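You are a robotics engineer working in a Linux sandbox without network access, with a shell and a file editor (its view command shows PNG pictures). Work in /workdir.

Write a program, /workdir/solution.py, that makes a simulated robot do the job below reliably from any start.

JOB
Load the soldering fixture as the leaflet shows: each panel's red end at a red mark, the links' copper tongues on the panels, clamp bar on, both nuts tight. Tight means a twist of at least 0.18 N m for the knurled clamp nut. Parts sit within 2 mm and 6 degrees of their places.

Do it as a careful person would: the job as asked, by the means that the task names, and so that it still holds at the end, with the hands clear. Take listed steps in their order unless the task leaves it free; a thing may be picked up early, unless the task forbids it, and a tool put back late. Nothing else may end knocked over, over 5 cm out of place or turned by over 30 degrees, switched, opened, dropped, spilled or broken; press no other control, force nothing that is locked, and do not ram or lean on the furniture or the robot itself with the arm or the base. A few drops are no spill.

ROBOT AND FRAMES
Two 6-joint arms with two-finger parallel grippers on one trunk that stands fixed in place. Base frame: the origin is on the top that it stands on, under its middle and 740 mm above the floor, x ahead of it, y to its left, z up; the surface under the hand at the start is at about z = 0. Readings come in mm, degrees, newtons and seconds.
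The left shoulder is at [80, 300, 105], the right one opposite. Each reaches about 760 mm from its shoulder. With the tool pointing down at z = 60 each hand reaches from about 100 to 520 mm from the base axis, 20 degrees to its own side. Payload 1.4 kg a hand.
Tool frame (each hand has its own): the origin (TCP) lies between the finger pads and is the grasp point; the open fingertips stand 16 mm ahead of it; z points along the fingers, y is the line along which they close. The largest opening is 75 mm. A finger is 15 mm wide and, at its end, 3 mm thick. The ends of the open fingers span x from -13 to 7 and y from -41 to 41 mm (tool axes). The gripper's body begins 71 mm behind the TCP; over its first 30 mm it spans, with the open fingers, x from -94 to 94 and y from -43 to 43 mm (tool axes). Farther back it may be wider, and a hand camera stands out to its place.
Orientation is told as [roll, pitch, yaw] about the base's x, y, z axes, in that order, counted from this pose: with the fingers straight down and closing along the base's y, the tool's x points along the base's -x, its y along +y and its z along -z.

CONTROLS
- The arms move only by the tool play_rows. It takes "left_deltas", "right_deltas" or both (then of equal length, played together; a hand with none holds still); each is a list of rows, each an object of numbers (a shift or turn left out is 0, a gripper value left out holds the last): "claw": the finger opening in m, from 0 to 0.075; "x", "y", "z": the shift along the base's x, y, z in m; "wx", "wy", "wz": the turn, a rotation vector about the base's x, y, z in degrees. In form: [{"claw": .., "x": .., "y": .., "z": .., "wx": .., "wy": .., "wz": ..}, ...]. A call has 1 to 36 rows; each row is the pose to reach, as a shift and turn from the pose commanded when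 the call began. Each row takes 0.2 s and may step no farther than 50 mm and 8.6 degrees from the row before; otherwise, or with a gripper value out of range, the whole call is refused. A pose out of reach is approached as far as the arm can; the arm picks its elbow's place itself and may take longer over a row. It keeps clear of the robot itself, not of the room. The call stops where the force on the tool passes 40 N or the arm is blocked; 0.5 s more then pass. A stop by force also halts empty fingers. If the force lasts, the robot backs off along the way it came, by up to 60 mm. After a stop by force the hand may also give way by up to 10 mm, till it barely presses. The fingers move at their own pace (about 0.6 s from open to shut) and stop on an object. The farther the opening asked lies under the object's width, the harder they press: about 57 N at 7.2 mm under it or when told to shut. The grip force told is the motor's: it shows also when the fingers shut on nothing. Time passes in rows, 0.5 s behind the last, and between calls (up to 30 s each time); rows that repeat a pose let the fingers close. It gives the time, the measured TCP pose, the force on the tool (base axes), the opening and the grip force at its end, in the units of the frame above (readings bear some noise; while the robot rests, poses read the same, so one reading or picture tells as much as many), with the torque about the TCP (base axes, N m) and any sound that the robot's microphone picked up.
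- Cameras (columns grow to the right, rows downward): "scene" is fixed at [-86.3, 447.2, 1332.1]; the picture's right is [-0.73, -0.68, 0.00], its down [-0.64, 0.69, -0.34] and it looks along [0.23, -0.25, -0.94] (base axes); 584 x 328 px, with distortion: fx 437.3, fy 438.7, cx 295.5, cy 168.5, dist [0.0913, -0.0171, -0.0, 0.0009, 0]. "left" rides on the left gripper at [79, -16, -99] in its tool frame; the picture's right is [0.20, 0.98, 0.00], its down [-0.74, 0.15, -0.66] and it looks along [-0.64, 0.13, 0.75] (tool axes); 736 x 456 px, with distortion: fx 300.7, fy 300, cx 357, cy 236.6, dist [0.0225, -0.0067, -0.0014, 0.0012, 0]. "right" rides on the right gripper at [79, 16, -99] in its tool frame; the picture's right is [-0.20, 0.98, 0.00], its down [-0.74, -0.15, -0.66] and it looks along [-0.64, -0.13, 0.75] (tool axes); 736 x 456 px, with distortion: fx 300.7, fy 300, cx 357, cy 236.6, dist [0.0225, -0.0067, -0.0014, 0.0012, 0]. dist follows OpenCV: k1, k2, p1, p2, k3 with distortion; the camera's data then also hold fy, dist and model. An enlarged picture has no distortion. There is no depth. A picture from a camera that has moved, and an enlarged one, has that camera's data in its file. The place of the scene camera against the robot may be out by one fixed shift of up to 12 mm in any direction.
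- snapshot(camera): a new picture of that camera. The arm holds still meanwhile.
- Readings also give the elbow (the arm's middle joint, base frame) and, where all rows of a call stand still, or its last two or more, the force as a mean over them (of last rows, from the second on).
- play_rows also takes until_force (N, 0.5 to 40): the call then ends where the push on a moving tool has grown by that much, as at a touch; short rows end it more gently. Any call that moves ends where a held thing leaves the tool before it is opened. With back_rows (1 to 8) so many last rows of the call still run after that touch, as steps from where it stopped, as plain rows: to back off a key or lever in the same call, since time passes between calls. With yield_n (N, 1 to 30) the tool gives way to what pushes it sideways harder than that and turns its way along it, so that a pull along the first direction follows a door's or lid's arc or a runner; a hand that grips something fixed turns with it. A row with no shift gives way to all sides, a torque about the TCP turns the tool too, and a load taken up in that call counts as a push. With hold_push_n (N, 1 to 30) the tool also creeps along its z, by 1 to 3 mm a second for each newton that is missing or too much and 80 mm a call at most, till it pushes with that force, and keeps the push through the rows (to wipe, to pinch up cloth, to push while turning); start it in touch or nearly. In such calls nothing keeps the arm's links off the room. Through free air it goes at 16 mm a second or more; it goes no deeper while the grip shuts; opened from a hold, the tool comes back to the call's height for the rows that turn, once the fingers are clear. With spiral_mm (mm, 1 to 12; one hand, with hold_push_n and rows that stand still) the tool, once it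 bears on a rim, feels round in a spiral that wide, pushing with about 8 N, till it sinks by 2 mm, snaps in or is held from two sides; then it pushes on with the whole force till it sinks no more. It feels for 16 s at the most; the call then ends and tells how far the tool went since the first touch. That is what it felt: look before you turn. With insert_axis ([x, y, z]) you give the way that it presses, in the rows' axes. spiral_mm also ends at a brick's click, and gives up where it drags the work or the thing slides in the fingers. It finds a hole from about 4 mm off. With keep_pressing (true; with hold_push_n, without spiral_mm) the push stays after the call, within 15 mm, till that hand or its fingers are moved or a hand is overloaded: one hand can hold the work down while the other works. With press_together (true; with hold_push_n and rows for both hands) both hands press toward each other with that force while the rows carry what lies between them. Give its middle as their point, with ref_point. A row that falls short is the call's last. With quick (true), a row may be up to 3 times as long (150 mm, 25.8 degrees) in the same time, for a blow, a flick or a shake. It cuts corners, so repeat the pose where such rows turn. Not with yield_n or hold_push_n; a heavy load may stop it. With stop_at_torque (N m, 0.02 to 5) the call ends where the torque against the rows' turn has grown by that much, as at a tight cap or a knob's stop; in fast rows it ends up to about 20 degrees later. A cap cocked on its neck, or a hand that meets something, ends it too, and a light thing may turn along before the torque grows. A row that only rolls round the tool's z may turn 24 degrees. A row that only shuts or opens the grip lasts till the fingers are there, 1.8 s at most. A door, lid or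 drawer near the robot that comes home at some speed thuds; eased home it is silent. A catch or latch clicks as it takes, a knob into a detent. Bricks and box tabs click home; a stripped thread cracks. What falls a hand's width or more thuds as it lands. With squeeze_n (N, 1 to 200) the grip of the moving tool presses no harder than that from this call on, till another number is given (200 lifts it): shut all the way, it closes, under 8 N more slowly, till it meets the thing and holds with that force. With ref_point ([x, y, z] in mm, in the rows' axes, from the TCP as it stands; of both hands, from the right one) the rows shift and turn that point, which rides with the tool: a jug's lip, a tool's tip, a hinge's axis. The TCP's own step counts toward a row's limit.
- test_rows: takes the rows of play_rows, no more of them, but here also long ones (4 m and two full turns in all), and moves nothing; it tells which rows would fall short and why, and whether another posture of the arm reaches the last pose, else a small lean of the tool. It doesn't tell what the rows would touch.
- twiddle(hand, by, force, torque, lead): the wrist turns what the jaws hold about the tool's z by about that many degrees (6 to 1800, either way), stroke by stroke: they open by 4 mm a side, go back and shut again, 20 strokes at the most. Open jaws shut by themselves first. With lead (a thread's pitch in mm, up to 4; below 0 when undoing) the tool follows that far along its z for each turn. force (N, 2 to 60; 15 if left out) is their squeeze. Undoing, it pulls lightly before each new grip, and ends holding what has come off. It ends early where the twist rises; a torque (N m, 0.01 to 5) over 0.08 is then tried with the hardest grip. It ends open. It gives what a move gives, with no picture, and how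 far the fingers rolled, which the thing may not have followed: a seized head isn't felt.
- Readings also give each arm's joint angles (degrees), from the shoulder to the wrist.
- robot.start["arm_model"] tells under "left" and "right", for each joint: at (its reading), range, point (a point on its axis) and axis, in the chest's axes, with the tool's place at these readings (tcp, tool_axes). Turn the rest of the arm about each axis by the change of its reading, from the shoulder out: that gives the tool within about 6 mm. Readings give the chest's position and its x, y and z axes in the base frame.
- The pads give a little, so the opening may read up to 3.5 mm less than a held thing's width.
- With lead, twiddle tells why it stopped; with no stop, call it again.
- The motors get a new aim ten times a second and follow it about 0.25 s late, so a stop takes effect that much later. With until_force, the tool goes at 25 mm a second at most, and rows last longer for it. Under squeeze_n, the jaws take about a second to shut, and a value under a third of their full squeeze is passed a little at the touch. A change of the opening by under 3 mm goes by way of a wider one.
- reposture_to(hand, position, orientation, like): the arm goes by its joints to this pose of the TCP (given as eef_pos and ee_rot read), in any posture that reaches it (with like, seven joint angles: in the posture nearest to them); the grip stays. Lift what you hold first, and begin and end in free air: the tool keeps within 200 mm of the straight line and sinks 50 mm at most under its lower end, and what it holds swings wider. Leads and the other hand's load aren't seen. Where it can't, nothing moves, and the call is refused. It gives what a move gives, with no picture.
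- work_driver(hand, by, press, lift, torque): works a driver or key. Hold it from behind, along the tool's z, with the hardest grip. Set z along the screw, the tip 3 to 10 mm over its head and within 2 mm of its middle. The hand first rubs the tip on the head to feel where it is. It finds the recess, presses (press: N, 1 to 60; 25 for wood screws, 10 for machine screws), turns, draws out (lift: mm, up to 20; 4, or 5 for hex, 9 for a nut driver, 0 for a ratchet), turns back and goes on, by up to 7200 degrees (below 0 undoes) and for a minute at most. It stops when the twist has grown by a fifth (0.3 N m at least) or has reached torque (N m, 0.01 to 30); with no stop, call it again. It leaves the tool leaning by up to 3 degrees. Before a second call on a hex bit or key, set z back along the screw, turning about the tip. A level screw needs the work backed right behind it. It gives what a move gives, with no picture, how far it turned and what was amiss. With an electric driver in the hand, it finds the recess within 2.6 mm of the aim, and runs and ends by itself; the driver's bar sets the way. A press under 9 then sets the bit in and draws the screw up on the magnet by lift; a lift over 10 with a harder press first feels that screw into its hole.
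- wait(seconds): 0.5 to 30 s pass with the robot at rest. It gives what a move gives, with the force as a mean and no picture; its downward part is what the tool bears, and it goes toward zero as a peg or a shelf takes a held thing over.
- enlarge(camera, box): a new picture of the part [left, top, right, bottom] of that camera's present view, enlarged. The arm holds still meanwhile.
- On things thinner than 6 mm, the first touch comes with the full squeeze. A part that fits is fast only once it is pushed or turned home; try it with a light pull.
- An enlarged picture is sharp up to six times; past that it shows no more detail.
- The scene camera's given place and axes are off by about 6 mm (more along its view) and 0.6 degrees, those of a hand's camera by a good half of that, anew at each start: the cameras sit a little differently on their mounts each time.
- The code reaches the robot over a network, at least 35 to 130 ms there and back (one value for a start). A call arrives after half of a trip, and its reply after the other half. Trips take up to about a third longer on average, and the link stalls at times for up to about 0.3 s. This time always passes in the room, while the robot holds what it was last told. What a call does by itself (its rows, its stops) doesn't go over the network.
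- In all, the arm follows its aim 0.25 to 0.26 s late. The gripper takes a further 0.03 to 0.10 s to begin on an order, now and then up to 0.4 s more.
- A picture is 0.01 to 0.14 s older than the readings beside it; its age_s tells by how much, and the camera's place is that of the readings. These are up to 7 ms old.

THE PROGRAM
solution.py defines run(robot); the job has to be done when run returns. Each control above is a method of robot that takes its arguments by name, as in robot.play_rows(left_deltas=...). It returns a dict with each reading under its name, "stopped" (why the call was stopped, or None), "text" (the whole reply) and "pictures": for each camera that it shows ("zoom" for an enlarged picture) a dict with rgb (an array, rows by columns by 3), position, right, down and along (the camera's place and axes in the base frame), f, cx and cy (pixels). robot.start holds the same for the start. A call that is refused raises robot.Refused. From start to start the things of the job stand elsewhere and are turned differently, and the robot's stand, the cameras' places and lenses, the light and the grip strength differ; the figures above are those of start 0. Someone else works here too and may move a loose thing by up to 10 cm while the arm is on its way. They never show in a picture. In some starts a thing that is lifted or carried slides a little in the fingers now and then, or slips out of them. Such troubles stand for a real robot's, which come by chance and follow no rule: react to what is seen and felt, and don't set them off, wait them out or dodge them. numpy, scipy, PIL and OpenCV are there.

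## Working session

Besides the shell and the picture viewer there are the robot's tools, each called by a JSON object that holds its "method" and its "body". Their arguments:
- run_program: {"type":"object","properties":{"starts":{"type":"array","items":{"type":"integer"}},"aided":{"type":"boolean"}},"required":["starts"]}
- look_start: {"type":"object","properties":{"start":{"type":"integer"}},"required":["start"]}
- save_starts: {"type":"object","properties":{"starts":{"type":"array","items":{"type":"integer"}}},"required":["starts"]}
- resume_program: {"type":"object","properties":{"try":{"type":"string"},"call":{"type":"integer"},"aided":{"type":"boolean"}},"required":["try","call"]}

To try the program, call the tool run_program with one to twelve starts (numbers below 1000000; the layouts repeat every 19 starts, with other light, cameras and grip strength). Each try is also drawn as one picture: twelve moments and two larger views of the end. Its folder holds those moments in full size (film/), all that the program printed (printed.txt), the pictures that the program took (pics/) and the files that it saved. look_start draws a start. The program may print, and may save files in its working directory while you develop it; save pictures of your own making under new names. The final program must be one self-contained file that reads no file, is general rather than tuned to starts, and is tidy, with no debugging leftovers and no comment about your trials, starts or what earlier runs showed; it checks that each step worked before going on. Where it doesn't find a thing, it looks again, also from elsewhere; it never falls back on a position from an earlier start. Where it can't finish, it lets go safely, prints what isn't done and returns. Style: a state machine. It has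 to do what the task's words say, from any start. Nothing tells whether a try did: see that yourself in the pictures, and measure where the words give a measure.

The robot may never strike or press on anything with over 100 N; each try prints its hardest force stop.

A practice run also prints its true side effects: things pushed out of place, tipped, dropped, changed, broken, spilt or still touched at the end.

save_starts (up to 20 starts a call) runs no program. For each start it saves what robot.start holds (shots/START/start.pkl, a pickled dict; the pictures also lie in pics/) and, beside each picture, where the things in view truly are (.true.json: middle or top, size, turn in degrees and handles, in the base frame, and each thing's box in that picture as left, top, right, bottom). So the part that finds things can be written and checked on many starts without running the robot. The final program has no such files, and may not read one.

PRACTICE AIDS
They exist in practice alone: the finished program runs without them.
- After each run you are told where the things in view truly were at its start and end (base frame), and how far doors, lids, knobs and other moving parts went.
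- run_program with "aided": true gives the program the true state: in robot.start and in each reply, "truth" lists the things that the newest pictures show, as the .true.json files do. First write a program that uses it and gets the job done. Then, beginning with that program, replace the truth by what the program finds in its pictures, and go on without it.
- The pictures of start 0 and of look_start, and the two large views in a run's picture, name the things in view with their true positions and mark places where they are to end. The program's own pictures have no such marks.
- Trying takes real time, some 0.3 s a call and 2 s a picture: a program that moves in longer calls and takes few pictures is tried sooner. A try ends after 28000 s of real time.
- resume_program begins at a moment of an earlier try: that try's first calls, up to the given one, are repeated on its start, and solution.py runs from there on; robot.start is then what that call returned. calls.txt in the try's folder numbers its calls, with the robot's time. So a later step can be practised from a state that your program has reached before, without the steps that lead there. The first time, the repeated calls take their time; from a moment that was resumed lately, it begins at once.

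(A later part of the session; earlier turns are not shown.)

```bash
cd /workdir && cat src/a_geom.py src/b_shape.py src/c_things.py
```

```text
import contextlib
import dataclasses
import enum
import functools
import itertools
import math
import re

import cv2
import numpy as np
from scipy.optimize import linear_sum_assignment
from scipy.spatial import ConvexHull
from scipy.spatial.transform import Rotation

# ----------------------------------------------------------------------------------------------
# Geometry. Poses are 4 x 4 matrices in mm; angles are in degrees.
# ----------------------------------------------------------------------------------------------

UP = np.array([0.0, 0.0, 1.0])
TOOL_DOWN = np.diag([-1.0, 1.0, -1.0, 1.0])


def shift(x=0.0, y=0.0, z=0.0):
    pose = np.eye(4)
    pose[:3, 3] = x, y, z
    return pose


def turn(x=0.0, y=0.0, z=0.0):
    pose = np.eye(4)
    pose[:3, :3] = cv2.Rodrigues(np.radians(np.array([x, y, z], float)))[0]
    return pose


def inverse(pose):
    result = np.eye(4)
    result[:3, :3] = pose[:3, :3].T
    result[:3, 3] = -pose[:3, :3].T @ pose[:3, 3]
    return result


def apply(pose, points):
    return np.asarray(points, float) @ pose[:3, :3].T + pose[:3, 3]


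def place_of(pose):
    return pose[:3, 3].copy()


def at_height(pose, height):
    return shift(z=height - pose[2, 3]) @ pose


def rotation_vector(matrix):
    return Rotation.from_matrix(matrix[:3, :3]).as_rotvec(degrees=True)


def difference(goal, pose):
    """The shift and the turn, in the parent's axes, that take pose to goal."""
    return np.r_[goal[:3, 3] - pose[:3, 3], rotation_vector(goal[:3, :3] @ pose[:3, :3].T)]


def moved(pose, step):
    """The pose after a shift and a turn about its own origin, both in the parent's axes."""
    result = turn(*step[3:]) @ pose
    result[:3, 3] = pose[:3, 3] + step[:3]
    return result


def steps_along(start, poses):
    """Each pose's difference from the start, with the turn counted on past half a circle."""
    steps = [np.zeros(6)]
    for pose in poses:
        step = difference(pose, start)
        other_way = np.r_[step[:3], step[3:] - 360 * unit(step[3:])]
        steps.append(min(step, other_way, key=lambda option: length(option - steps[-1])))
    return steps[1:]


def yaw_of(pose):
    return math.degrees(math.atan2(pose[1, 0] - pose[0, 1], pose[0, 0] + pose[1, 1]))


def tilt_of(pose):
    return math.degrees(math.acos(np.clip(pose[2, 2], -1, 1)))


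def wrapped(angle):
    return (angle + 180.0) % 360.0 - 180.0


def length(vector):
    return float(np.linalg.norm(vector))


def unit(vectors):
    return vectors / np.maximum(np.linalg.norm(vectors, axis=-1, keepdims=True), 1e-12)
# ----------------------------------------------------------------------------------------------
# Shapes: things made of coloured convex solids, and their outlines in a picture.
# ----------------------------------------------------------------------------------------------

NOTHING, PLATE, DARK, SHADED, RED, BLUE, CELL, WOOD, COPPER, STRIP, HOLE, STEEL, FINGER, PALM, MAT = range(15)


def contrast_table():
    """For two materials: the mix of a view's layers that is larger on the first."""
    table = np.zeros((MAT + 1, MAT + 1, 5), np.float32)
    red, green, blue, greenness, warmth = np.eye(5)
    brightness = 0.4 * (red + green + blue)
    pairs = [
        (RED, (NOTHING, PLATE, DARK, SHADED, CELL, BLUE, STEEL, MAT, WOOD, COPPER, HOLE), red - green),
        (BLUE, (NOTHING, PLATE, DARK, SHADED, MAT, STEEL, WOOD), blue - 0.3 * red - 0.7 * green),
        (BLUE, (CELL,), 1.6 * (green - red)),
        (BLUE, (HOLE,), blue),
        (WOOD, (PLATE, DARK, SHADED, CELL, MAT, STEEL), 1.2 * (red - blue)),
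        (WOOD, (NOTHING,), 800 * warmth),
        (WOOD, (HOLE,), brightness),
        (WOOD, (STRIP,), 1.5 * green - 0.9 * red),
        (COPPER, (NOTHING, DARK, SHADED, CELL, MAT), 500 * warmth + 0.3 * brightness),
        (COPPER, (PLATE,), 900 * warmth),
        (COPPER, (WOOD,), red - green),
        (CELL, (DARK, SHADED), 1.2 * (blue - red)),
        (PLATE, (DARK,), brightness),
        (PLATE, (MAT,), -900 * greenness),
        (MAT, (DARK,), brightness),
        (NOTHING, (DARK, FINGER), brightness),
    ]
    for first, others, mix in pairs:
        for second in others:
            table[first, second] = mix
            table[second, first] = np.negative(mix)
    return table


CONTRAST = contrast_table()


def box(x0, x1, y0, y1, z0, z1):
    return np.array(list(itertools.product((x0, x1), (y0, y1), (z0, z1))), float)


def cylinder(x, y, radius, z0, z1, sides=20):
    angles = np.arange(sides) * 2 * np.pi / sides
    radius *= 1 + (np.pi / sides) ** 2 / 3
    return np.array([(x + radius * np.cos(a), y + radius * np.sin(a), z)
                     for z in (z0, z1) for a in angles])


class Shape:
    """A list of (corners, material) solids, prepared for ray casting and outline finding."""

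    def __init__(self, solids):
        self.solids = solids
        self.materials = np.array([material for _, material in solids])
        self.corners = np.vstack([corners for corners, _ in solids])
        planes, first_planes, edges, offset = [], [], [], 0
        for number, (corners, _) in enumerate(solids):
            hull = ConvexHull(corners)
            _, keep, face = np.unique(hull.equations.round(4) + 0.0, axis=0,
                                      return_index=True, return_inverse=True)
            face = face.ravel() + len(planes)
            for one, neighbours in enumerate(hull.neighbors):
                for other in neighbours:
                    if face[one] < face[other]:
                        ends = np.intersect1d(hull.simplices[one], hull.simplices[other]) + offset
                        edges.append((*ends, face[one], face[other], number))
            first_planes.append(len(planes))
            planes.extend(hull.equations[keep])
            offset += len(corners)
        self.planes, self.first_planes, self.edges = map(np.array, (planes, first_planes, edges))

    def cast(self, pose, rays):
        """Depth and material that the camera's rays meet, with the shape at this pose before it."""
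        eye = place_of(inverse(pose))
        slope = (self.planes[:, :3] @ pose[:3, :3].T).astype(np.float32) @ rays.T.astype(np.float32)
        slope[slope == 0] = 1e-9
        depth = -(self.planes[:, :3] @ eye + self.planes[:, 3]).astype(np.float32)[:, None] / slope
        enter = np.maximum.reduceat(np.where(slope < 0, depth, -np.inf), self.first_planes)
        leave = np.minimum.reduceat(np.where(slope > 0, depth, np.inf), self.first_planes)
        enter[(enter >= leave) | (enter <= 0)] = np.inf
        nearest = enter.min(axis=0)
        return nearest, np.where(np.isfinite(nearest), self.materials[enter.argmin(axis=0)], NOTHING)

    def distance(self, points):
        """Roughly how far the nearest of these points (own frame) is outside the shape."""
        heights = self.planes[:, :3] @ points.T + self.planes[:, 3:]
        return float(np.maximum.reduceat(heights, self.first_planes).min())

    def rim_samples(self, pose, spacing):
        """Points on the solids' silhouettes, as (corner, corner, share of the way, material)."""
        facing = self.planes[:, :3] @ place_of(inverse(pose)) + self.planes[:, 3] > 0
        corners = apply(pose, self.corners)
        edges = self.edges[facing[self.edges[:, 2]] != facing[self.edges[:, 3]]]
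        start, end = corners[edges[:, 0]], corners[edges[:, 1]]
        angle = np.linalg.norm(unit(start) - unit(end), axis=1)
        counts = np.minimum(np.floor(angle / spacing + 0.85), 160).astype(int)
        shares = np.concatenate([(np.arange(n) + 0.5) / max(n, 1) for n in counts])
        edges = np.repeat(edges, counts, axis=0)
        return edges[:, 0], edges[:, 1], shares, self.materials[edges[:, 4]]


class View:
    """A picture without distortion, and the camera's pose as the robot reads it."""

    def __init__(self, picture):
        self.f, self.centre = picture["f"], np.array([picture["cx"], picture["cy"]])
        rgb = np.ascontiguousarray(picture["rgb"])
        if picture.get("dist") is not None:
            lens = np.array([[self.f, 0, self.centre[0]], [0, self.f, self.centre[1]], [0, 0, 1]])
            true_lens = lens.copy()
            true_lens[1, 1] = picture["fy"]
            rgb = cv2.undistort(rgb, true_lens, np.array(picture["dist"], float), None, lens)
        self.rgb = cv2.GaussianBlur(rgb.astype(np.float32), (0, 0), 0.8)
        red, green, blue = np.moveaxis(self.rgb + 10, -1, 0)
        self.layers = np.dstack([self.rgb, green / (red + green + blue), (red - blue) / (red + green + blue + 300)])
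        self.size = np.array(rgb.shape[1::-1])
        axes = np.column_stack([picture["right"], picture["down"], picture["along"]])
        self.read_pose = shift(*picture["position"]) @ turn(*rotation_vector(axes))
        self.pose, self.fingers = self.read_pose, []

    def project(self, points):
        return points[..., :2] / np.maximum(points[..., 2:], 1.0) * self.f + self.centre

    def rays(self, pixels):
        flat = (np.asarray(pixels, float) - self.centre) / self.f
        return np.concatenate([flat, np.ones(flat.shape[:-1] + (1,))], axis=-1)

    def inside(self, pixels, margin=0):
        return np.all((pixels >= margin) & (pixels <= self.size - 1 - margin), axis=-1)

    def area(self, point, zoom):
        """The box to enlarge, so as to see a point of the camera's frame that many times larger."""
        half = self.size / zoom / 2
        middle = np.clip(self.project(point), half, self.size - half)
        return [int(value) for value in (*(middle - half), *(middle + half))]

    def pixels(self, points):
        return self.project(apply(inverse(self.pose), points))

    def ground(self, pixels, height):
        """The points of the base frame at this height that show at these pixels."""
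        rays, eye = self.rays(pixels) @ self.pose[:3, :3].T, place_of(self.pose)
        return eye + rays * (height - eye[2]) / np.minimum(rays[..., 2:], -1e-3)

    def paint(self):
        return paint_of(self.rgb)

    def colours(self, pixels):
        pixels = pixels.astype(np.float32)
        return cv2.remap(self.layers, pixels[..., 0], pixels[..., 1], cv2.INTER_LINEAR,
                         borderMode=cv2.BORDER_REPLICATE)


def paint_of(colours):
    """Names the material of each colour, where the colour alone tells it."""
    rgb = colours[..., :3]
    r, g, b = np.moveaxis(rgb, -1, 0)
    bluish = (b - r > 0.2 * b + 8) & (b > g + 4)
    tests = {
        RED: (r - g > 35) & (g - b < 0.25 * (r - g)),
        WOOD: (r - b > 0.14 * r + 4) & (r > g - 3) & (g - b > 0.55 * (r - b)),
        BLUE: bluish & (g - r > 0.36 * (b - r)),
        CELL: bluish,
        MAT: (g - r > 0.12 * g + 3) & (g - b > 0.04 * g),
        DARK: (r + g + b < 330) & (np.ptp(rgb, axis=-1) < 16),
    }
    return np.select(list(tests.values()), list(tests), NOTHING).astype(np.uint8)


def cast_all(scene, rays):
    depth, material = np.full(len(rays), np.inf), np.full(len(rays), NOTHING)
    for shape, pose in scene:
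        new_depth, new_material = shape.cast(pose, rays)
        material = np.where(new_depth < depth, new_material, material)
        depth = np.minimum(depth, new_depth)
    return depth, material


class Outline:
    """Those points of a shape's outline that show in a view as an edge between two colours."""

    def __init__(self, view, shape, pose, others=(), spacing=7.0):
        first, second, shares, own = shape.rim_samples(pose, spacing / view.f)
        self.along = unit(shape.corners[second] - shape.corners[first])
        self.points = shape.corners[first] + shares[:, None] * (shape.corners[second] - shape.corners[first])
        self.source = np.column_stack([first, second, shares, own])
        pixels, normals = self.project(view, pose)
        shown = view.inside(pixels, 4) & (apply(pose, self.points)[:, 2] > 20) & (own != STEEL)
        self.keep(shown)
        pixels, normals, own = pixels[shown], normals[shown], own[shown]
        self.mix = np.zeros((0, 4), np.float32)
        if not len(pixels):
            return
        probes = np.vstack([pixels + normals * step for step in (0.4, -0.4, 2.5, -2.5)])
        depth, material = cast_all([(shape, pose), *others], view.rays(probes))
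        depth, material = depth.reshape(4, -1), material.reshape(4, -1)
        mix = CONTRAST[material[0], material[1]]
        shown = ((depth[:2].max(axis=0) > apply(pose, self.points)[:, 2] - 1.0) & mix.any(axis=1)
                 & (material[0] == material[2]) & (material[1] == material[3])
                 & (material[:2] == own).any(axis=0))
        self.keep(shown)
        self.mix = mix[shown]

    def __len__(self):
        return len(self.points)

    def keep(self, chosen):
        self.points, self.along, self.source = self.points[chosen], self.along[chosen], self.source[chosen]

    def project(self, view, pose):
        pixels = view.project(apply(pose, self.points))
        tangents = unit(view.project(apply(pose, self.points + 0.1 * self.along)) - pixels)
        return pixels, tangents[:, ::-1] * (1, -1)

    def best_shifts(self, view, pose, shifts, width):
        """Up to three distinct shifts (camera axes) that lay the outline well on edges, and how well."""
        normals = self.project(view, pose)[1] * width
        pixels = view.project(apply(pose, self.points) + shifts[:, None])
        step = np.sum((view.colours(pixels + normals) - view.colours(pixels - normals)) * self.mix, axis=2)
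        merits, best = np.tanh(step / 40).mean(axis=1), []
        for i in np.argsort(-merits)[:30]:
            if all(length(shifts[i] - other) > 4 for other, _ in best):
                best.append((shifts[i], merits[i]))
        return best[:3]

    def search(self, view, pose, reach):
        """Looks across the outline for the edges: where they are, their normals, which were found."""
        pixels, normals = self.project(view, pose)
        steps = np.arange(-reach - 2, reach + 3)
        line = pixels[:, None] + normals[:, None] * steps[:, None]
        side = 1.5 * normals[:, None, ::-1] * (1, -1)
        colours = (view.colours(line - side) + view.colours(line) + view.colours(line + side)) / 3
        profile = np.einsum("nsc,nc->ns", colours, self.mix)
        slope = (profile[:, 2:] - profile[:, :-2]) / 2
        before, peak, after = slope[:, :-2], slope[:, 1:-1], slope[:, 2:]
        nearness = 1 - 0.5 * (steps[2:-2] / reach) ** 2
        merit = np.where((peak >= before) & (peak >= after), peak, 0) * nearness
        best = np.arange(len(merit)), merit.argmax(axis=1)
        bend = np.maximum(2 * peak[best] - before[best] - after[best], 1e-6)
        offset = best[1] - reach + np.clip((after[best] - before[best]) / (2 * bend), -0.5, 0.5)
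        return pixels + normals * offset[:, None], normals, merit[best] > 3.0


class Fit:
    """A shape's pose before the camera, adjusted until its outline lies on the picture's edges.

    doubt: how far the guess may be off, as a shift along and a turn about the shape's own axes.
    """

    def __init__(self, view, shape, guess, doubt, others=(), reaches=(14, 8, 4, 3), start=None,
                 spacing=7.0):
        self.pose = guess if start is None else start
        self.share, self.count, self.merit, self.spread = 0.0, 0, -math.inf, np.array(doubt, float)
        firmness = np.diag(1 / np.square(doubt, dtype=float))
        for reach in reaches:
            outline = Outline(view, shape, self.pose, others, spacing)
            if len(outline) < 6:
                return
            for _ in range(2):
                edges, normals, found = outline.search(view, self.pose, reach)
                for softness in np.geomspace(reach / 2, max(reach / 6, 0.6), 4):
                    self._step(view, outline.points[found], edges[found], normals[found],
                               softness, guess, firmness)
        edges, normals, found = outline.search(view, self.pose, 3)
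        misses = np.sum((edges - outline.project(view, self.pose)[0]) * normals, axis=1)
        self.matched = found & (np.abs(misses) < 1.5)
        self.outline, self.count, self.share = outline, int(self.matched.sum()), self.matched.mean()
        surprise = np.sum((difference(inverse(guess) @ self.pose, np.eye(4)) / doubt) ** 2)
        self.merit = self.count - 2.0 * (len(outline) - self.count) - surprise

    def _step(self, view, points, edges, normals, softness, guess, firmness):
        seen = apply(self.pose, points)
        misses = np.sum((edges - view.project(seen)) * normals, axis=1)
        pull = np.column_stack([normals, -np.sum(normals * seen[:, :2], axis=1) / seen[:, 2]])
        pull = pull * view.f / seen[:, 2:] @ self.pose[:3, :3]
        jacobian = np.hstack([pull, np.radians(np.cross(points, pull))])
        weights = 0.5 / (1 + (misses / softness) ** 2) ** 2
        to_guess = difference(inverse(self.pose) @ guess, np.eye(4))
        covariance = np.linalg.inv(jacobian.T * weights @ jacobian + firmness)
        step = covariance @ (jacobian.T * weights @ misses + firmness @ to_guess)
        self.pose = self.pose @ moved(np.eye(4), step)
        self.spread = np.sqrt(np.diag(covariance))
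# ----------------------------------------------------------------------------------------------
# The things of the job. Each frame has its origin in the middle of the underside, with z up.
# ----------------------------------------------------------------------------------------------

PLATE_TOP, PAD_TOP, COLLAR_TOP, PIN_TOP, GUIDE_TOP, STUD_TOP = 12.0, 20.0, 24.5, 24.0, 26.0, 43.0
NEST_Y = (116.0, 58.0, 0.0, -58.0, -116.0)
MARK_SIDE = (-1, 1, -1, 1, -1)
MARKS = np.array([(53.5 * side, y, PLATE_TOP) for side, y in zip(MARK_SIDE, NEST_Y)])
PIN_X, STUD_Y = 39.5, 158.0


def fixture_solids(covered=()):
    """covered: the y of the nests whose pad lies in a panel's shadow."""
    solids = [(box(-66, 66, -184, 184, -1, 0), MAT), (box(-59.8, 59.8, -177.7, 177.7, 0, PLATE_TOP), PLATE)]
    guide = ((0, PLATE_TOP), (3.5, PLATE_TOP), (0, 23.3), (1.8, GUIDE_TOP), (3.5, GUIDE_TOP))
    for (mark_x, y, _) in MARKS:
        solids.append((box(mark_x - 4, mark_x + 4, y - 16, y + 16, PLATE_TOP, PLATE_TOP + 0.05), RED))
        solids.append((box(-24.7, 24.7, y - 11.75, y + 11.75, PLATE_TOP, PAD_TOP - 0.3),
                       SHADED if y in covered else DARK))
        for a, b in itertools.product((-1, 1), repeat=2):
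            beside = [(21 * a + w, y + b * (18.5 + u), z) for w in (-3.5, 3.5) for u, z in guide]
            at_end = [(a * (29.5 + u), y + 12.5 * b + w, z) for w in (-3.5, 3.5) for u, z in guide]
            solids += [(np.array(beside), DARK), (np.array(at_end), DARK)]
    for y in (-STUD_Y, STUD_Y):
        solids.append((cylinder(0, y, 9, PLATE_TOP, COLLAR_TOP, 12), STEEL))
        solids.append((cylinder(0, y, 3, COLLAR_TOP, STUD_TOP, 8), STEEL))
    return solids


def hole(x, radius, z):
    return cylinder(x, 0, radius, z, z + 0.02, 10), HOLE


@functools.lru_cache(maxsize=64)
def finger_shape(opening):
    """Both fingers in the tool's frame, from sections of z, front x, back x, inner y, outer y."""
    sections = ((16, 4.7, -4.1, 0, 2.15), (14.5, 6.6, -6.3, 0, 2.4), (4, 5.9, -16.2, 0, 4.85),
                (-10, 5.8, -29.3, 0.9, 7.3), (-26, 5.6, -43.8, 1.9, 14.1), (-40, 5.6, -60.7, 3.9, 20))
    solids = [(box(-75, 5, -60, 60, -90, -62), PALM)]
    for side in (-1, 1):
        rings = [[(x, side * (opening / 2 + y), z) for x in (front, back) for y in (inner, outer)]
                 for z, front, back, inner, outer in sections]
        solids += [(np.array(lower + upper), FINGER) for lower, upper in zip(rings, rings[1:])]
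        solids.append((box(-90, 7, side * opening / 2, side * (opening / 2 + 32), -75, -40), PALM))
    return Shape(solids)


FIXTURE = Shape(fixture_solids())
PANEL = Shape([(box(-28.65, 28.65, -17.85, 17.85, -0.1, 3), DARK), (box(21.8, 28.65, -17.85, 17.85, 3, 3.02), RED),
               (box(-21.45, 21.8, -15.95, 15.95, 3, 3.02), CELL),
               (box(23.1, 27.55, -2.9, 2.9, 3, 3.04), COPPER), (box(-27.55, -23.1, -2.9, 2.9, 3, 3.04), COPPER)])
LINK = Shape([(box(-35.6, 35.6, -6, 6, 0, 22), WOOD), hole(-18, 2.4, 22), hole(18, 2.4, 22),
              (box(-31.4, 31.4, 6, 6.5, 11.7, 18.5), STRIP),
              (box(26.4, 31.4, 6, 16.8, 11.7, 12.2), COPPER), (box(-31.4, -26.4, 6, 16.8, 11.7, 12.2), COPPER)])
BAR = Shape([(box(-171.8, 171.8, -9.78, 9.78, 2.2, 12), BLUE), hole(-STUD_Y, 4, 12), hole(STUD_Y, 4, 12)])
NUT = Shape([(np.vstack([cylinder(0, 0, 13.7, 5.9, 14.1), cylinder(0, 0, 12.95, 6, 15)]), RED),
             (cylinder(0, 0, 6.5, 0, 6, 12), STEEL), hole(0, 3.25, 15)])
```

```bash
cd /workdir && cat src/d_find.py src/e_kin.py src/f_arm.py
```

```text
# ----------------------------------------------------------------------------------------------
# Finding things in a view.
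# ----------------------------------------------------------------------------------------------

WORK_AREA = np.array([(20.0, -820.0), (560.0, 820.0)])


def locate(view, shape, guesses, doubt, others=(), span=0.0, finalists=3):
    """The best fit of a shape near any of the guesses; fit.world is its pose in the base frame.

    others: (shape, pose) of what may hide it or lie behind it. span: how far round to search.
    """
    to_camera = inverse(view.pose)
    others = view.fingers + [(other, to_camera @ pose) for other, pose in others]
    steps = np.linspace(-span, span, 2 * round(span / 2.5) + 1)
    shifts = np.array(list(itertools.product(steps, steps, [0.0]))) @ to_camera[:3, :3].T
    starts = []
    for guess in guesses:
        guess = to_camera @ guess
        outline = Outline(view, shape, guess, others, spacing=9)
        if len(outline) >= 6:
            scale = view.f / np.median(apply(guess, outline.points)[:, 2])
            for rank, (offset, merit) in enumerate(outline.best_shifts(view, guess, shifts, max(1.5 * scale, 1.5))):
                starts.append((rank, -merit, scale, guess, shift(*offset) @ guess))
    fits = []
    for rank, _, scale, guess, start in sorted(starts, key=lambda entry: entry[:2])[:finalists]:
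        if rank and any(fit.share > 0.88 for fit in fits):
            break
        reaches = [round(max(mm * scale, least)) for mm, least in ((4, 6), (2, 4), (1, 3), (0, 3))]
        fit = Fit(view, shape, guess, doubt, others, reaches, start, spacing=np.clip(2.5 * scale, 3, 7))
        fit.world = view.pose @ fit.pose
        fits.append(fit)
    return max(fits, key=lambda fit: fit.merit, default=None)


def good(fit, share=0.7, count=25):
    return fit is not None and fit.share >= share and fit.count >= count


def patches(view, material, height):
    """Patches of a material's colour in the work area, as (pose, length, width) at that height."""
    mask = (view.paint == material).astype(np.uint8)
    gap = max(3, round(view.f / 70))
    mask = cv2.morphologyEx(mask, cv2.MORPH_CLOSE, np.ones((gap, gap), np.uint8))
    mask = cv2.morphologyEx(mask, cv2.MORPH_OPEN, np.ones((2, 2), np.uint8))
    for contour in cv2.findContours(mask, cv2.RETR_EXTERNAL, cv2.CHAIN_APPROX_SIMPLE)[0]:
        points = view.ground(contour[:, 0], height)[:, :2]
        (x, y), (long, short), yaw = cv2.minAreaRect(points.astype(np.float32))
        if long < short:
            long, short, yaw = short, long, yaw + 90
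        if cv2.contourArea(contour) > 20 and np.all((WORK_AREA[0] < (x, y)) & ((x, y) < WORK_AREA[1])):
            yield shift(x, y) @ turn(z=yaw), long, short


def find_fixture(view, angle_doubt, near=None):
    """Fits the fixture where red marks lie as its own do: near a known pose, or else wholly in view."""
    spots = np.array([place_of(pose)[:2] for pose, long, short in patches(view, RED, PLATE_TOP)
                      if 22 < long < 44 and short < 16])
    guesses = []
    for (a, b), (m, n) in itertools.product(itertools.combinations(spots, 2),
                                            itertools.permutations(MARKS[:, :2], 2)):
        if abs(length(b - a) / length(n - m) - 1) < 0.1:
            yaw = math.degrees(math.atan2(*(b - a)[::-1]) - math.atan2(*(n - m)[::-1]))
            guess = shift(*(a + b) / 2) @ turn(z=yaw) @ shift(*-(m + n) / 2)
            if all(length(difference(guess, other)) > 8 for other in guesses):
                guesses.append(guess)
    if near is not None:
        guesses = [near] + [guess for guess in guesses if length(difference(guess, near)) < 55]
    fit = locate(view, FIXTURE, guesses, (15, 15, 12, angle_doubt, angle_doubt, 4), span=10, finalists=6)
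    if good(fit, 0.8, 200) and (near is not None or view.inside(view.pixels(apply(fit.world, MARKS)), 10).all()):
        return fit
    return None


def panel_guesses(view):
    for pose, long, short in patches(view, CELL, 14):
        if 25 < long < 62 and 15 < short < 46:
            yield [pose @ turn(z=yaw) @ shift(z=11) for yaw in (0, 90, 180, 270)]
    for pose, long, short in patches(view, RED, 14):
        if 26 < long < 46 and short < 14:
            yield [pose @ turn(z=yaw) @ shift(x=-25.5, z=11) for yaw in (90, 270)]


def link_guesses(view):
    for pose, long, short in patches(view, WOOD, 14):
        if 45 < long < 125 and 7 < short < 60:
            yield [pose @ turn(z=yaw + skew) @ shift(z=3) for yaw in (0, 180) for skew in (-9, 0, 9)]


def bar_guesses(view):
    for pose, long, short in patches(view, BLUE, 8):
        if 90 < long < 420 and 14 < short < 60:
            yield [pose @ shift(x=end * (long / 2 - 174)) for end in (-1, 1)]


def nut_guesses(view):
    for pose, long, short in patches(view, RED, 12):
        if 22 < long < 60 and 18 < short < 38:
            slants = [np.eye(4)] + [turn(*25 * np.array([math.cos(a), math.sin(a)])) for a in np.arange(6) * np.pi / 3]
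            yield [shift(*pose[:2, 3], 13) @ slant @ shift(z=-10) for slant in slants]


@dataclasses.dataclass(eq=False)
class Kind:
    """A sort of part: how it looks, how it is held and how it goes into its place."""
    name: str
    shape: Shape
    guesses: object      # gives, for a view, lists of poses at which one may lie
    tilt_doubt: float
    width: float         # between the fingers
    opening: float       # of the fingers as they come down round it
    tip_height: float    # of the fingertips over its underside, in the grip
    squeeze: float
    entry: float         # how far over its seat it first meets a guide, pin or stud
    span: float          # from its middle to what has to line up with the fixture
    tolerance: float     # how well it has to be lined up before it is lowered
    twins: tuple         # turns about z after which it is the same

    @property
    def height(self):
        return self.shape.corners[:, 2].max()

    @property
    def radius(self):
        return np.linalg.norm(self.shape.corners[:, :2], axis=1).max()

    def either_way(self, pose):
        """The pose, and the one turned end for end if that is a different one."""
        return [pose] if 180 in self.twins else [pose, pose @ turn(z=180)]

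    def find(self, view):
        doubt = (10, 10, 8, self.tilt_doubt, self.tilt_doubt, 10)
        fits = [locate(view, self.shape, guesses, doubt, span=10, finalists=4) for guesses in self.guesses(view)]
        fits += [locate(view, self.shape, self.either_way(fit.world)[1:], doubt) for fit in fits if good(fit, 0.5)]
        found = []
        for fit in sorted(filter(good, fits), key=lambda fit: -fit.merit):
            if fit.spread[:2].max() < 7.5 and all(length(difference(fit.world, other.world)[:2]) > 12
                                                for other in found):
                found.append(fit)
        return found


PANELS = Kind("panel", PANEL, panel_guesses, tilt_doubt=3, width=36, opening=50, tip_height=-2.5,
              squeeze=25, entry=GUIDE_TOP - PAD_TOP, span=25, tolerance=1.3, twins=(0,))
LINKS = Kind("link", LINK, link_guesses, tilt_doubt=3, width=12, opening=28, tip_height=11,
             squeeze=40, entry=PIN_TOP - PLATE_TOP, span=18, tolerance=0.9, twins=(0,))
BARS = Kind("clamp bar", BAR, bar_guesses, tilt_doubt=1, width=20, opening=36, tip_height=3,
            squeeze=200, entry=STUD_TOP - COLLAR_TOP, span=STUD_Y, tolerance=1.1, twins=(0, 180))
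NUTS = Kind("nut", NUT, nut_guesses, tilt_doubt=10, width=27.5, opening=43, tip_height=5,
            squeeze=30, entry=8, span=0, tolerance=0.7, twins=tuple(range(0, 360, 15)))
KINDS = PANELS, LINKS, BARS, NUTS
# ----------------------------------------------------------------------------------------------
# Kinematics, from the robot's own arm model.
# ----------------------------------------------------------------------------------------------

class Linkage:
    """An arm's six angles: swing, upper arm, elbow, wrist pitch, wrist side tilt, roll."""

    def __init__(self, model, chest):
        real = [i for i, axis in enumerate(model["axis"]) if any(axis)]
        axes, at, ranges = (np.array(model[key], float)[real] for key in ("axis", "at", "range"))
        points = np.array(model["point"])[real] + chest
        tool = shift(*np.add(model["tcp"], chest)) @ turn(*rotation_vector(np.array(model["tool_axes"]).T))
        wrist = points[5] + axes[5] * np.dot(points[4] - points[5], axes[5])
        self.base = np.array([*points[0, :2], points[1, 2]])
        self.offset, self.upper, self.fore, self.drop = np.linalg.norm(
            np.diff([self.base, *points[1:4], wrist], axis=0), axis=1)
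        self.wrist = apply(inverse(tool), wrist)
        angles = self.angles(tool)
        swung = turn(z=angles[0])[:3, :3]
        signs = np.sign(np.sum(axes * swung.T[[2, 1, 1, 1, 0, 2]], axis=1))
        self.limits = np.sort(angles[:, None] + signs[:, None] * (ranges - at[:, None]), axis=1)
        self.limits[2, 0] = 12.0

    def pose(self, angles):
        swing, upper, elbow, pitch, side, roll = angles
        return (shift(*self.base) @ turn(z=swing) @ shift(x=self.offset) @ turn(y=upper)
                @ shift(z=self.upper) @ turn(y=elbow) @ shift(z=self.fore) @ turn(y=pitch)
                @ shift(z=-self.drop) @ turn(x=side) @ turn(z=roll) @ TOOL_DOWN @ shift(*-self.wrist))

    def angles(self, pose):
        """The angles for a tool pose; out of reach, the elbow comes out straight."""
        x, y, z = apply(pose, self.wrist) - self.base
        swing = math.atan2(y, x)
        hand = turn(z=-math.degrees(swing)) @ pose @ TOOL_DOWN
        pitch, roll = math.atan2(hand[0, 2], hand[2, 2]), math.atan2(hand[1, 0], hand[1, 1])
        side = -math.atan2(hand[1, 2], math.hypot(hand[1, 0], hand[1, 1]))
        out = math.hypot(x, y) - self.offset + self.drop * math.sin(pitch)
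        up = z + self.drop * math.cos(pitch)
        bend = (out ** 2 + up ** 2 - self.upper ** 2 - self.fore ** 2) / (2 * self.upper * self.fore)
        elbow = math.acos(min(max(bend, -1.0), 1.0))
        upper = math.atan2(out, up) - math.atan2(self.fore * math.sin(elbow),
                                                 self.upper + self.fore * math.cos(elbow))
        return np.degrees([swing, upper, elbow, pitch - upper - elbow, side, roll])

    def margin(self, angles):
        """How many degrees the joint nearest to its end has left."""
        return float(min((angles - self.limits[:, 0]).min(), (self.limits[:, 1] - angles).min()))

    def path(self, start, end, shares):
        """Tool poses on the way between two, with the wrist swinging round the arm's base."""
        def polar(pose):
            angles, wrist = self.angles(pose), apply(pose, self.wrist) - self.base
            return np.array([angles[0], length(wrist[:2]), wrist[2], angles[1:4].sum(), *angles[4:]])

        return [shift(*self.base) @ turn(z=swing) @ shift(x=out, z=up) @ turn(y=pitch) @ turn(x=side)
                @ turn(z=roll) @ TOOL_DOWN @ shift(*-self.wrist)
                for swing, out, up, pitch, side, roll
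                in polar(start) + np.outer(shares, polar(end) - polar(start))]


class Calibration:
    """The fixture's place and both arms' errors, fitted to the hands' sightings of the fixture.

    An arm's values: six joint offsets, two sags, and a shift and a tilt of its foot.
    """

    ARM_DOUBT = (0.7, 0.6, 0.6, 2.5, 2.5, 3.5, 0.5, 0.3, 20, 20, 20, 0.3, 1.0)
    SIGHTING_DOUBT = np.array([1.0, 1.0, 1.0, 0.25, 0.25, 0.25])
    START_DOUBT = 1.8     # of the TCP's read place in the pose that the arm starts in
    SLOTS = {"left": slice(3, 16), "right": slice(16, 29)}

    def __init__(self):
        self.doubt = np.array((30, 30, 6) + 2 * self.ARM_DOUBT)
        self.prior, self.values = np.zeros((2, len(self.doubt)))
        self.clues, self.slopes, self.postures = [], [], []

    def begin(self, fixture, arms):
        self.prior[:3] = self.values[:3] = *fixture[:2, 3], yaw_of(fixture)
        for arm in arms:
            self.solve(functools.partial(self.start_misses, arm))

    def fixture(self, values=None):
        x, y, yaw = (self.values if values is None else values)[:3]
        return shift(x, y) @ turn(z=yaw)

    def foot(self, arm, values):
        return moved(np.eye(4), np.r_[values[self.SLOTS[arm.side]][8:], 0])

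    def errors(self, arm, angles, values):
        """True minus read joint angles: a fixed part, and a sag that grows with the arm's reach."""
        own = values[self.SLOTS[arm.side]]
        upper, fore = np.sin(np.radians([angles[1], angles[1] + angles[2]]))
        return own[:6] + [0, own[6] * (upper + fore - 1.2), own[7] * (fore - 0.9), 0, 0, 0]

    def true_pose(self, arm, read_pose, values=None):
        values, angles = self.values if values is None else values, arm.linkage.angles(read_pose)
        return self.foot(arm, values) @ arm.linkage.pose(angles + self.errors(arm, angles, values))

    def read_angles(self, arm, true_pose):
        angles = arm.linkage.angles(inverse(self.foot(arm, self.values)) @ true_pose)
        return angles - self.errors(arm, angles, self.values)

    def start_misses(self, arm, values):
        return difference(arm.start_pose, self.true_pose(arm, arm.start_pose, values))[:3] / self.START_DOUBT

    def sighting_misses(self, arm, read_pose, tool_on_fixture, values):
        seen = self.fixture(values) @ tool_on_fixture
        return difference(seen, self.true_pose(arm, read_pose, values)) / self.SIGHTING_DOUBT

    def add(self, arm, tool_on_fixture):
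        angles = arm.linkage.angles(arm.read_pose)
        if not any(other is arm and np.abs(old - angles).max() < 8 for other, old in self.postures):
            self.postures.append((arm, angles))
            self.solve(functools.partial(self.sighting_misses, arm, arm.read_pose, tool_on_fixture))
            trace("calib", arm.side, self.clues[-1](self.values), self.values[:3], self.values[self.SLOTS[arm.side]])

    def solve(self, clue):
        """Fits the values anew with one more clue: a function of them that should give zeros."""
        steps = np.eye(len(self.values)) / 10
        self.clues.append(clue)
        self.slopes.append(10 * np.transpose([clue(self.values + step) for step in steps] - clue(self.values)))
        jacobian = np.vstack(self.slopes + [np.diag(1 / self.doubt)])
        for _ in range(4):
            misses = [known(self.values) for known in self.clues] + [(self.values - self.prior) / self.doubt]
            self.values = self.values - np.linalg.lstsq(jacobian, np.concatenate(misses), rcond=None)[0]
# ----------------------------------------------------------------------------------------------
# One arm with its gripper and camera.
# ----------------------------------------------------------------------------------------------

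FINGER_TIP = 16.0
FULL_OPENING = 75.0
ROAMING_HEIGHT = 80.0     # of an empty hand's TCP
CLEAR_OF_TRUNK = 180.0    # the x beyond which a hand cannot meet the beam that carries the arms


class Setback(Exception):
    """A step did not work; the state machine lets go, looks again and retries."""


class Arm:
    def __init__(self, robot, side, readings, calibration):
        self.robot, self.side, self.readings, self.calibration = robot, side, readings, calibration
        self.linkage = Linkage(robot.start["arm_model"][side], robot.start["chest position"])
        self.outward = math.copysign(1, self.linkage.base[1])
        self.start_pose, self.failed_poses = self.read_pose, []
        self.lens = View(robot.start["pictures"][side])
        self.given_mount = self.mount = inverse(self.read_pose) @ self.lens.read_pose

    @property
    def read_pose(self):
        roll, pitch, yaw = self.readings[f"{self.side}_ee_rot"]
        return (shift(*self.readings[f"{self.side}_eef_pos"])
                @ turn(z=yaw) @ turn(y=pitch) @ turn(x=roll) @ TOOL_DOWN)

    @property
    def pose(self):
        """Where the tool truly is, as far as the calibration tells."""
        return self.calibration.true_pose(self, self.read_pose)

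    @property
    def opening(self):
        return self.readings[f"{self.side}_grip_width"]

    @property
    def force(self):
        return np.array(self.readings[f"{self.side}_force"])

    @property
    def twist(self):
        """The torque against a clockwise turn about the vertical, in N m."""
        return self.readings[f"{self.side}_wrist_torque"][2]

    def angles_for(self, pose):
        return self.calibration.read_angles(self, pose)

    def as_read(self, pose):
        return self.linkage.pose(self.angles_for(pose))

    def margin(self, pose):
        return self.linkage.margin(self.angles_for(pose))

    def room(self, pose):
        """How many mm the camera and the wrist have to spare from the arms' bases and the camera pole."""
        base = self.linkage.base[:2]
        posts = np.array([base, base * (1, -1), (0, 0)])
        gaps = np.linalg.norm(self.extent(pose)[:, None] - posts, axis=2)
        return float((gaps - ((85, 110, 75), (128, 140, 95))).min())

    def can_reach(self, pose):
        return self.margin(pose) > 2 and self.room(pose) > 0

    def meets_body(self, pose):
        """Close to the trunk, asks the robot itself whether the hand can get there."""
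        if pose[0, 3] > CLEAR_OF_TRUNK and self.room(pose) > 30:
            return False
        start, end = self.read_pose, self.as_read(shift(z=-2) @ pose)
        way = self.way(start, at_height(end, ROAMING_HEIGHT), np.arange(1, 9) / 8) + [end]
        text = self.call("test_rows", **self.rows(steps_along(start, way)))["text"]
        return f"{len(way)} (row" in text and "other arm" not in text

    def way(self, start, end, shares):
        """Poses between two, bowed outward where the camera would brush the arm's base."""
        least = min(self.room(start), self.room(end), 15)
        return [shift(*unit((place_of(pose) - self.linkage.base)[:2]) * 1.2 * max(0.0, least - self.room(pose))) @ pose
                for pose in self.linkage.path(start, end, shares)]

    def extent(self, pose):
        """The camera and the wrist, seen from above."""
        return apply(pose, [place_of(self.given_mount), self.linkage.wrist])[:, :2]

    def call(self, control, **arguments):
        try:
            reply = getattr(self.robot, control)(**arguments)
        except self.robot.Refused as refusal:
            raise Setback(f"{control} was refused: {refusal}") from refusal
        self.readings.update(reply)
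        return reply

    def rows(self, steps, opening=None):
        rows = [dict(zip(("x", "y", "z", "wx", "wy", "wz"), map(float, np.r_[step[:3] / 1000, step[3:]])))
                for step in np.array(steps, float)]
        if opening is not None:
            rows[0]["claw"] = opening / 1000
        return {f"{self.side}_deltas": rows}

    def play(self, steps, opening=None, **options):
        reply = self.call("play_rows", **self.rows(steps, opening), **options)
        shortfall = re.search(r"short by ([\d.]+) mm and ([\d.]+) degrees", reply["text"])
        trace("reach", shortfall and [line for line in reply["text"].splitlines() if "out of reach" in line])
        if shortfall and max(float(shortfall[1]), float(shortfall[2])) > 8:
            raise Setback(f"the {self.side} hand cannot get there")
        return reply

    def set_opening(self, opening, **options):
        self.play([np.zeros(6)], opening, **options)

    def move(self, goal, opening=None, pace=40.0, **options):
        """Goes to a true pose, by at most pace mm a row. Tells why it was stopped, if it was."""
        start, end = self.read_pose, self.as_read(goal)
        rough = self.way(start, end, np.linspace(0, 1, 9))
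        steps = np.array([difference(b, a) for a, b in zip(rough, rough[1:])]).reshape(-1, 2, 3)
        count = math.ceil(8 * (np.linalg.norm(steps, axis=2) / (pace, 7.5)).max() + 1e-6)
        sizes = np.ones(count) if count < 3 else np.r_[0.5, np.ones(count - 1), 0.5, 0.2]
        poses = self.way(start, end, np.cumsum(sizes) / sizes.sum())
        while poses:
            batch, poses = poses[:22], poses[22:]
            reply = self.play([difference(pose, start) for pose in batch], opening, **options)
            if reply["stopped"]:
                return reply["stopped"]
            start, opening = batch[-1], None
        return None

    def follow(self, poses, opening=None):
        """Goes through true poses, one a row."""
        if poses:
            self.play(steps_along(self.read_pose, map(self.as_read, poses)), opening, quick=True)

    def swivel(self, axis, goal, opening):
        """Goes to a pose by turning round a vertical axis, with the open fingers about a thing on it."""
        angle = (self.linkage.angles(goal) - self.linkage.angles(self.pose))[[0, 5]].sum()
        sizes = np.r_[0.5, np.ones(math.ceil(abs(angle) / 18)), 0.5, 0.2]
        turns_left = (np.cumsum(sizes) / sizes.sum() - 1) * angle
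        self.follow([axis @ turn(z=left) @ inverse(axis) @ goal for left in turns_left], opening)
        self.settle(goal, 2.5)

    def touch_down(self, goal):
        """Lowers the hand, a little past the goal if need be, until something bears it."""
        while self.pose[2, 3] > goal[2, 3] - 6:
            height = self.pose[2, 3]
            stopped = self.move(at_height(goal, height - 4), pace=2)
            if stopped or self.pose[2, 3] > height - 1.5:
                return

    def travel(self, goal, height, opening=None):
        """Rises to a height, crosses over at it and comes down to the goal."""
        stages = [goal]
        if length(difference(goal, self.pose)[:2]) > 12 or length(difference(goal, self.pose)[3:]) > 12:
            stages[:0] = [at_height(pose, height) for pose in (self.pose, goal) if pose[2, 3] < height - 5]
        for stage in stages:
            stopped = self.move(stage, opening if stage is goal else None)
            if stopped:
                raise Setback(f"the {self.side} arm was stopped on its way: {stopped}")

    def lookout(self, swing, radius=270.0, roll=-90.0):
        """A high pose to look from; swing and roll count away from the other arm."""
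        return (shift(*self.linkage.base[:2]) @ turn(z=swing * self.outward) @ shift(radius, 0, 135)
                @ turn(z=roll * self.outward) @ TOOL_DOWN)

    def park(self):
        if length(difference(self.lookout(45), self.pose)) > 25:
            self.travel(self.lookout(45), ROAMING_HEIGHT)

    def settle(self, goal, tolerance):
        """Corrects what friction leaves over, until the readings say that the goal is reached."""
        for _ in range(3):
            error = difference(goal, self.pose)
            if max(length(error[:2]), abs(error[2]) / 1.5, length(error[3:]) / 1.5) < tolerance:
                return
            stopped = self.move(goal, pace=15)
            if stopped:
                raise Setback(f"the {self.side} arm was stopped: {stopped}")

    def look(self, at=None, zoom=1.6):
        """A view from the hand's camera: all of it, or enlarged round a point of the base frame."""
        camera = self.pose @ self.mount
        if at is None:
            view = View(self.call("snapshot", camera=self.side)["pictures"][self.side])
        else:
            area = self.lens.area(apply(inverse(camera), at), zoom)
            view = View(self.call("enlarge", camera=self.side, box=area)["pictures"]["zoom"])
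        view.pose = camera
        view.fingers = [(finger_shape(round(self.opening) + 0.01), inverse(self.mount))]
        return view

    def fit_mount(self, view):
        """Finds how the camera sits on the gripper from the open fingers' outline."""
        fit = Fit(view, finger_shape(FULL_OPENING), inverse(self.given_mount), (4, 4, 4, 0.2, 0.2, 0.2),
                  reaches=(36, 20, 12, 8, 4, 3), spacing=4)
        if fit.share < 0.8:
            return False
        self.mount = inverse(fit.pose)
        return True
```

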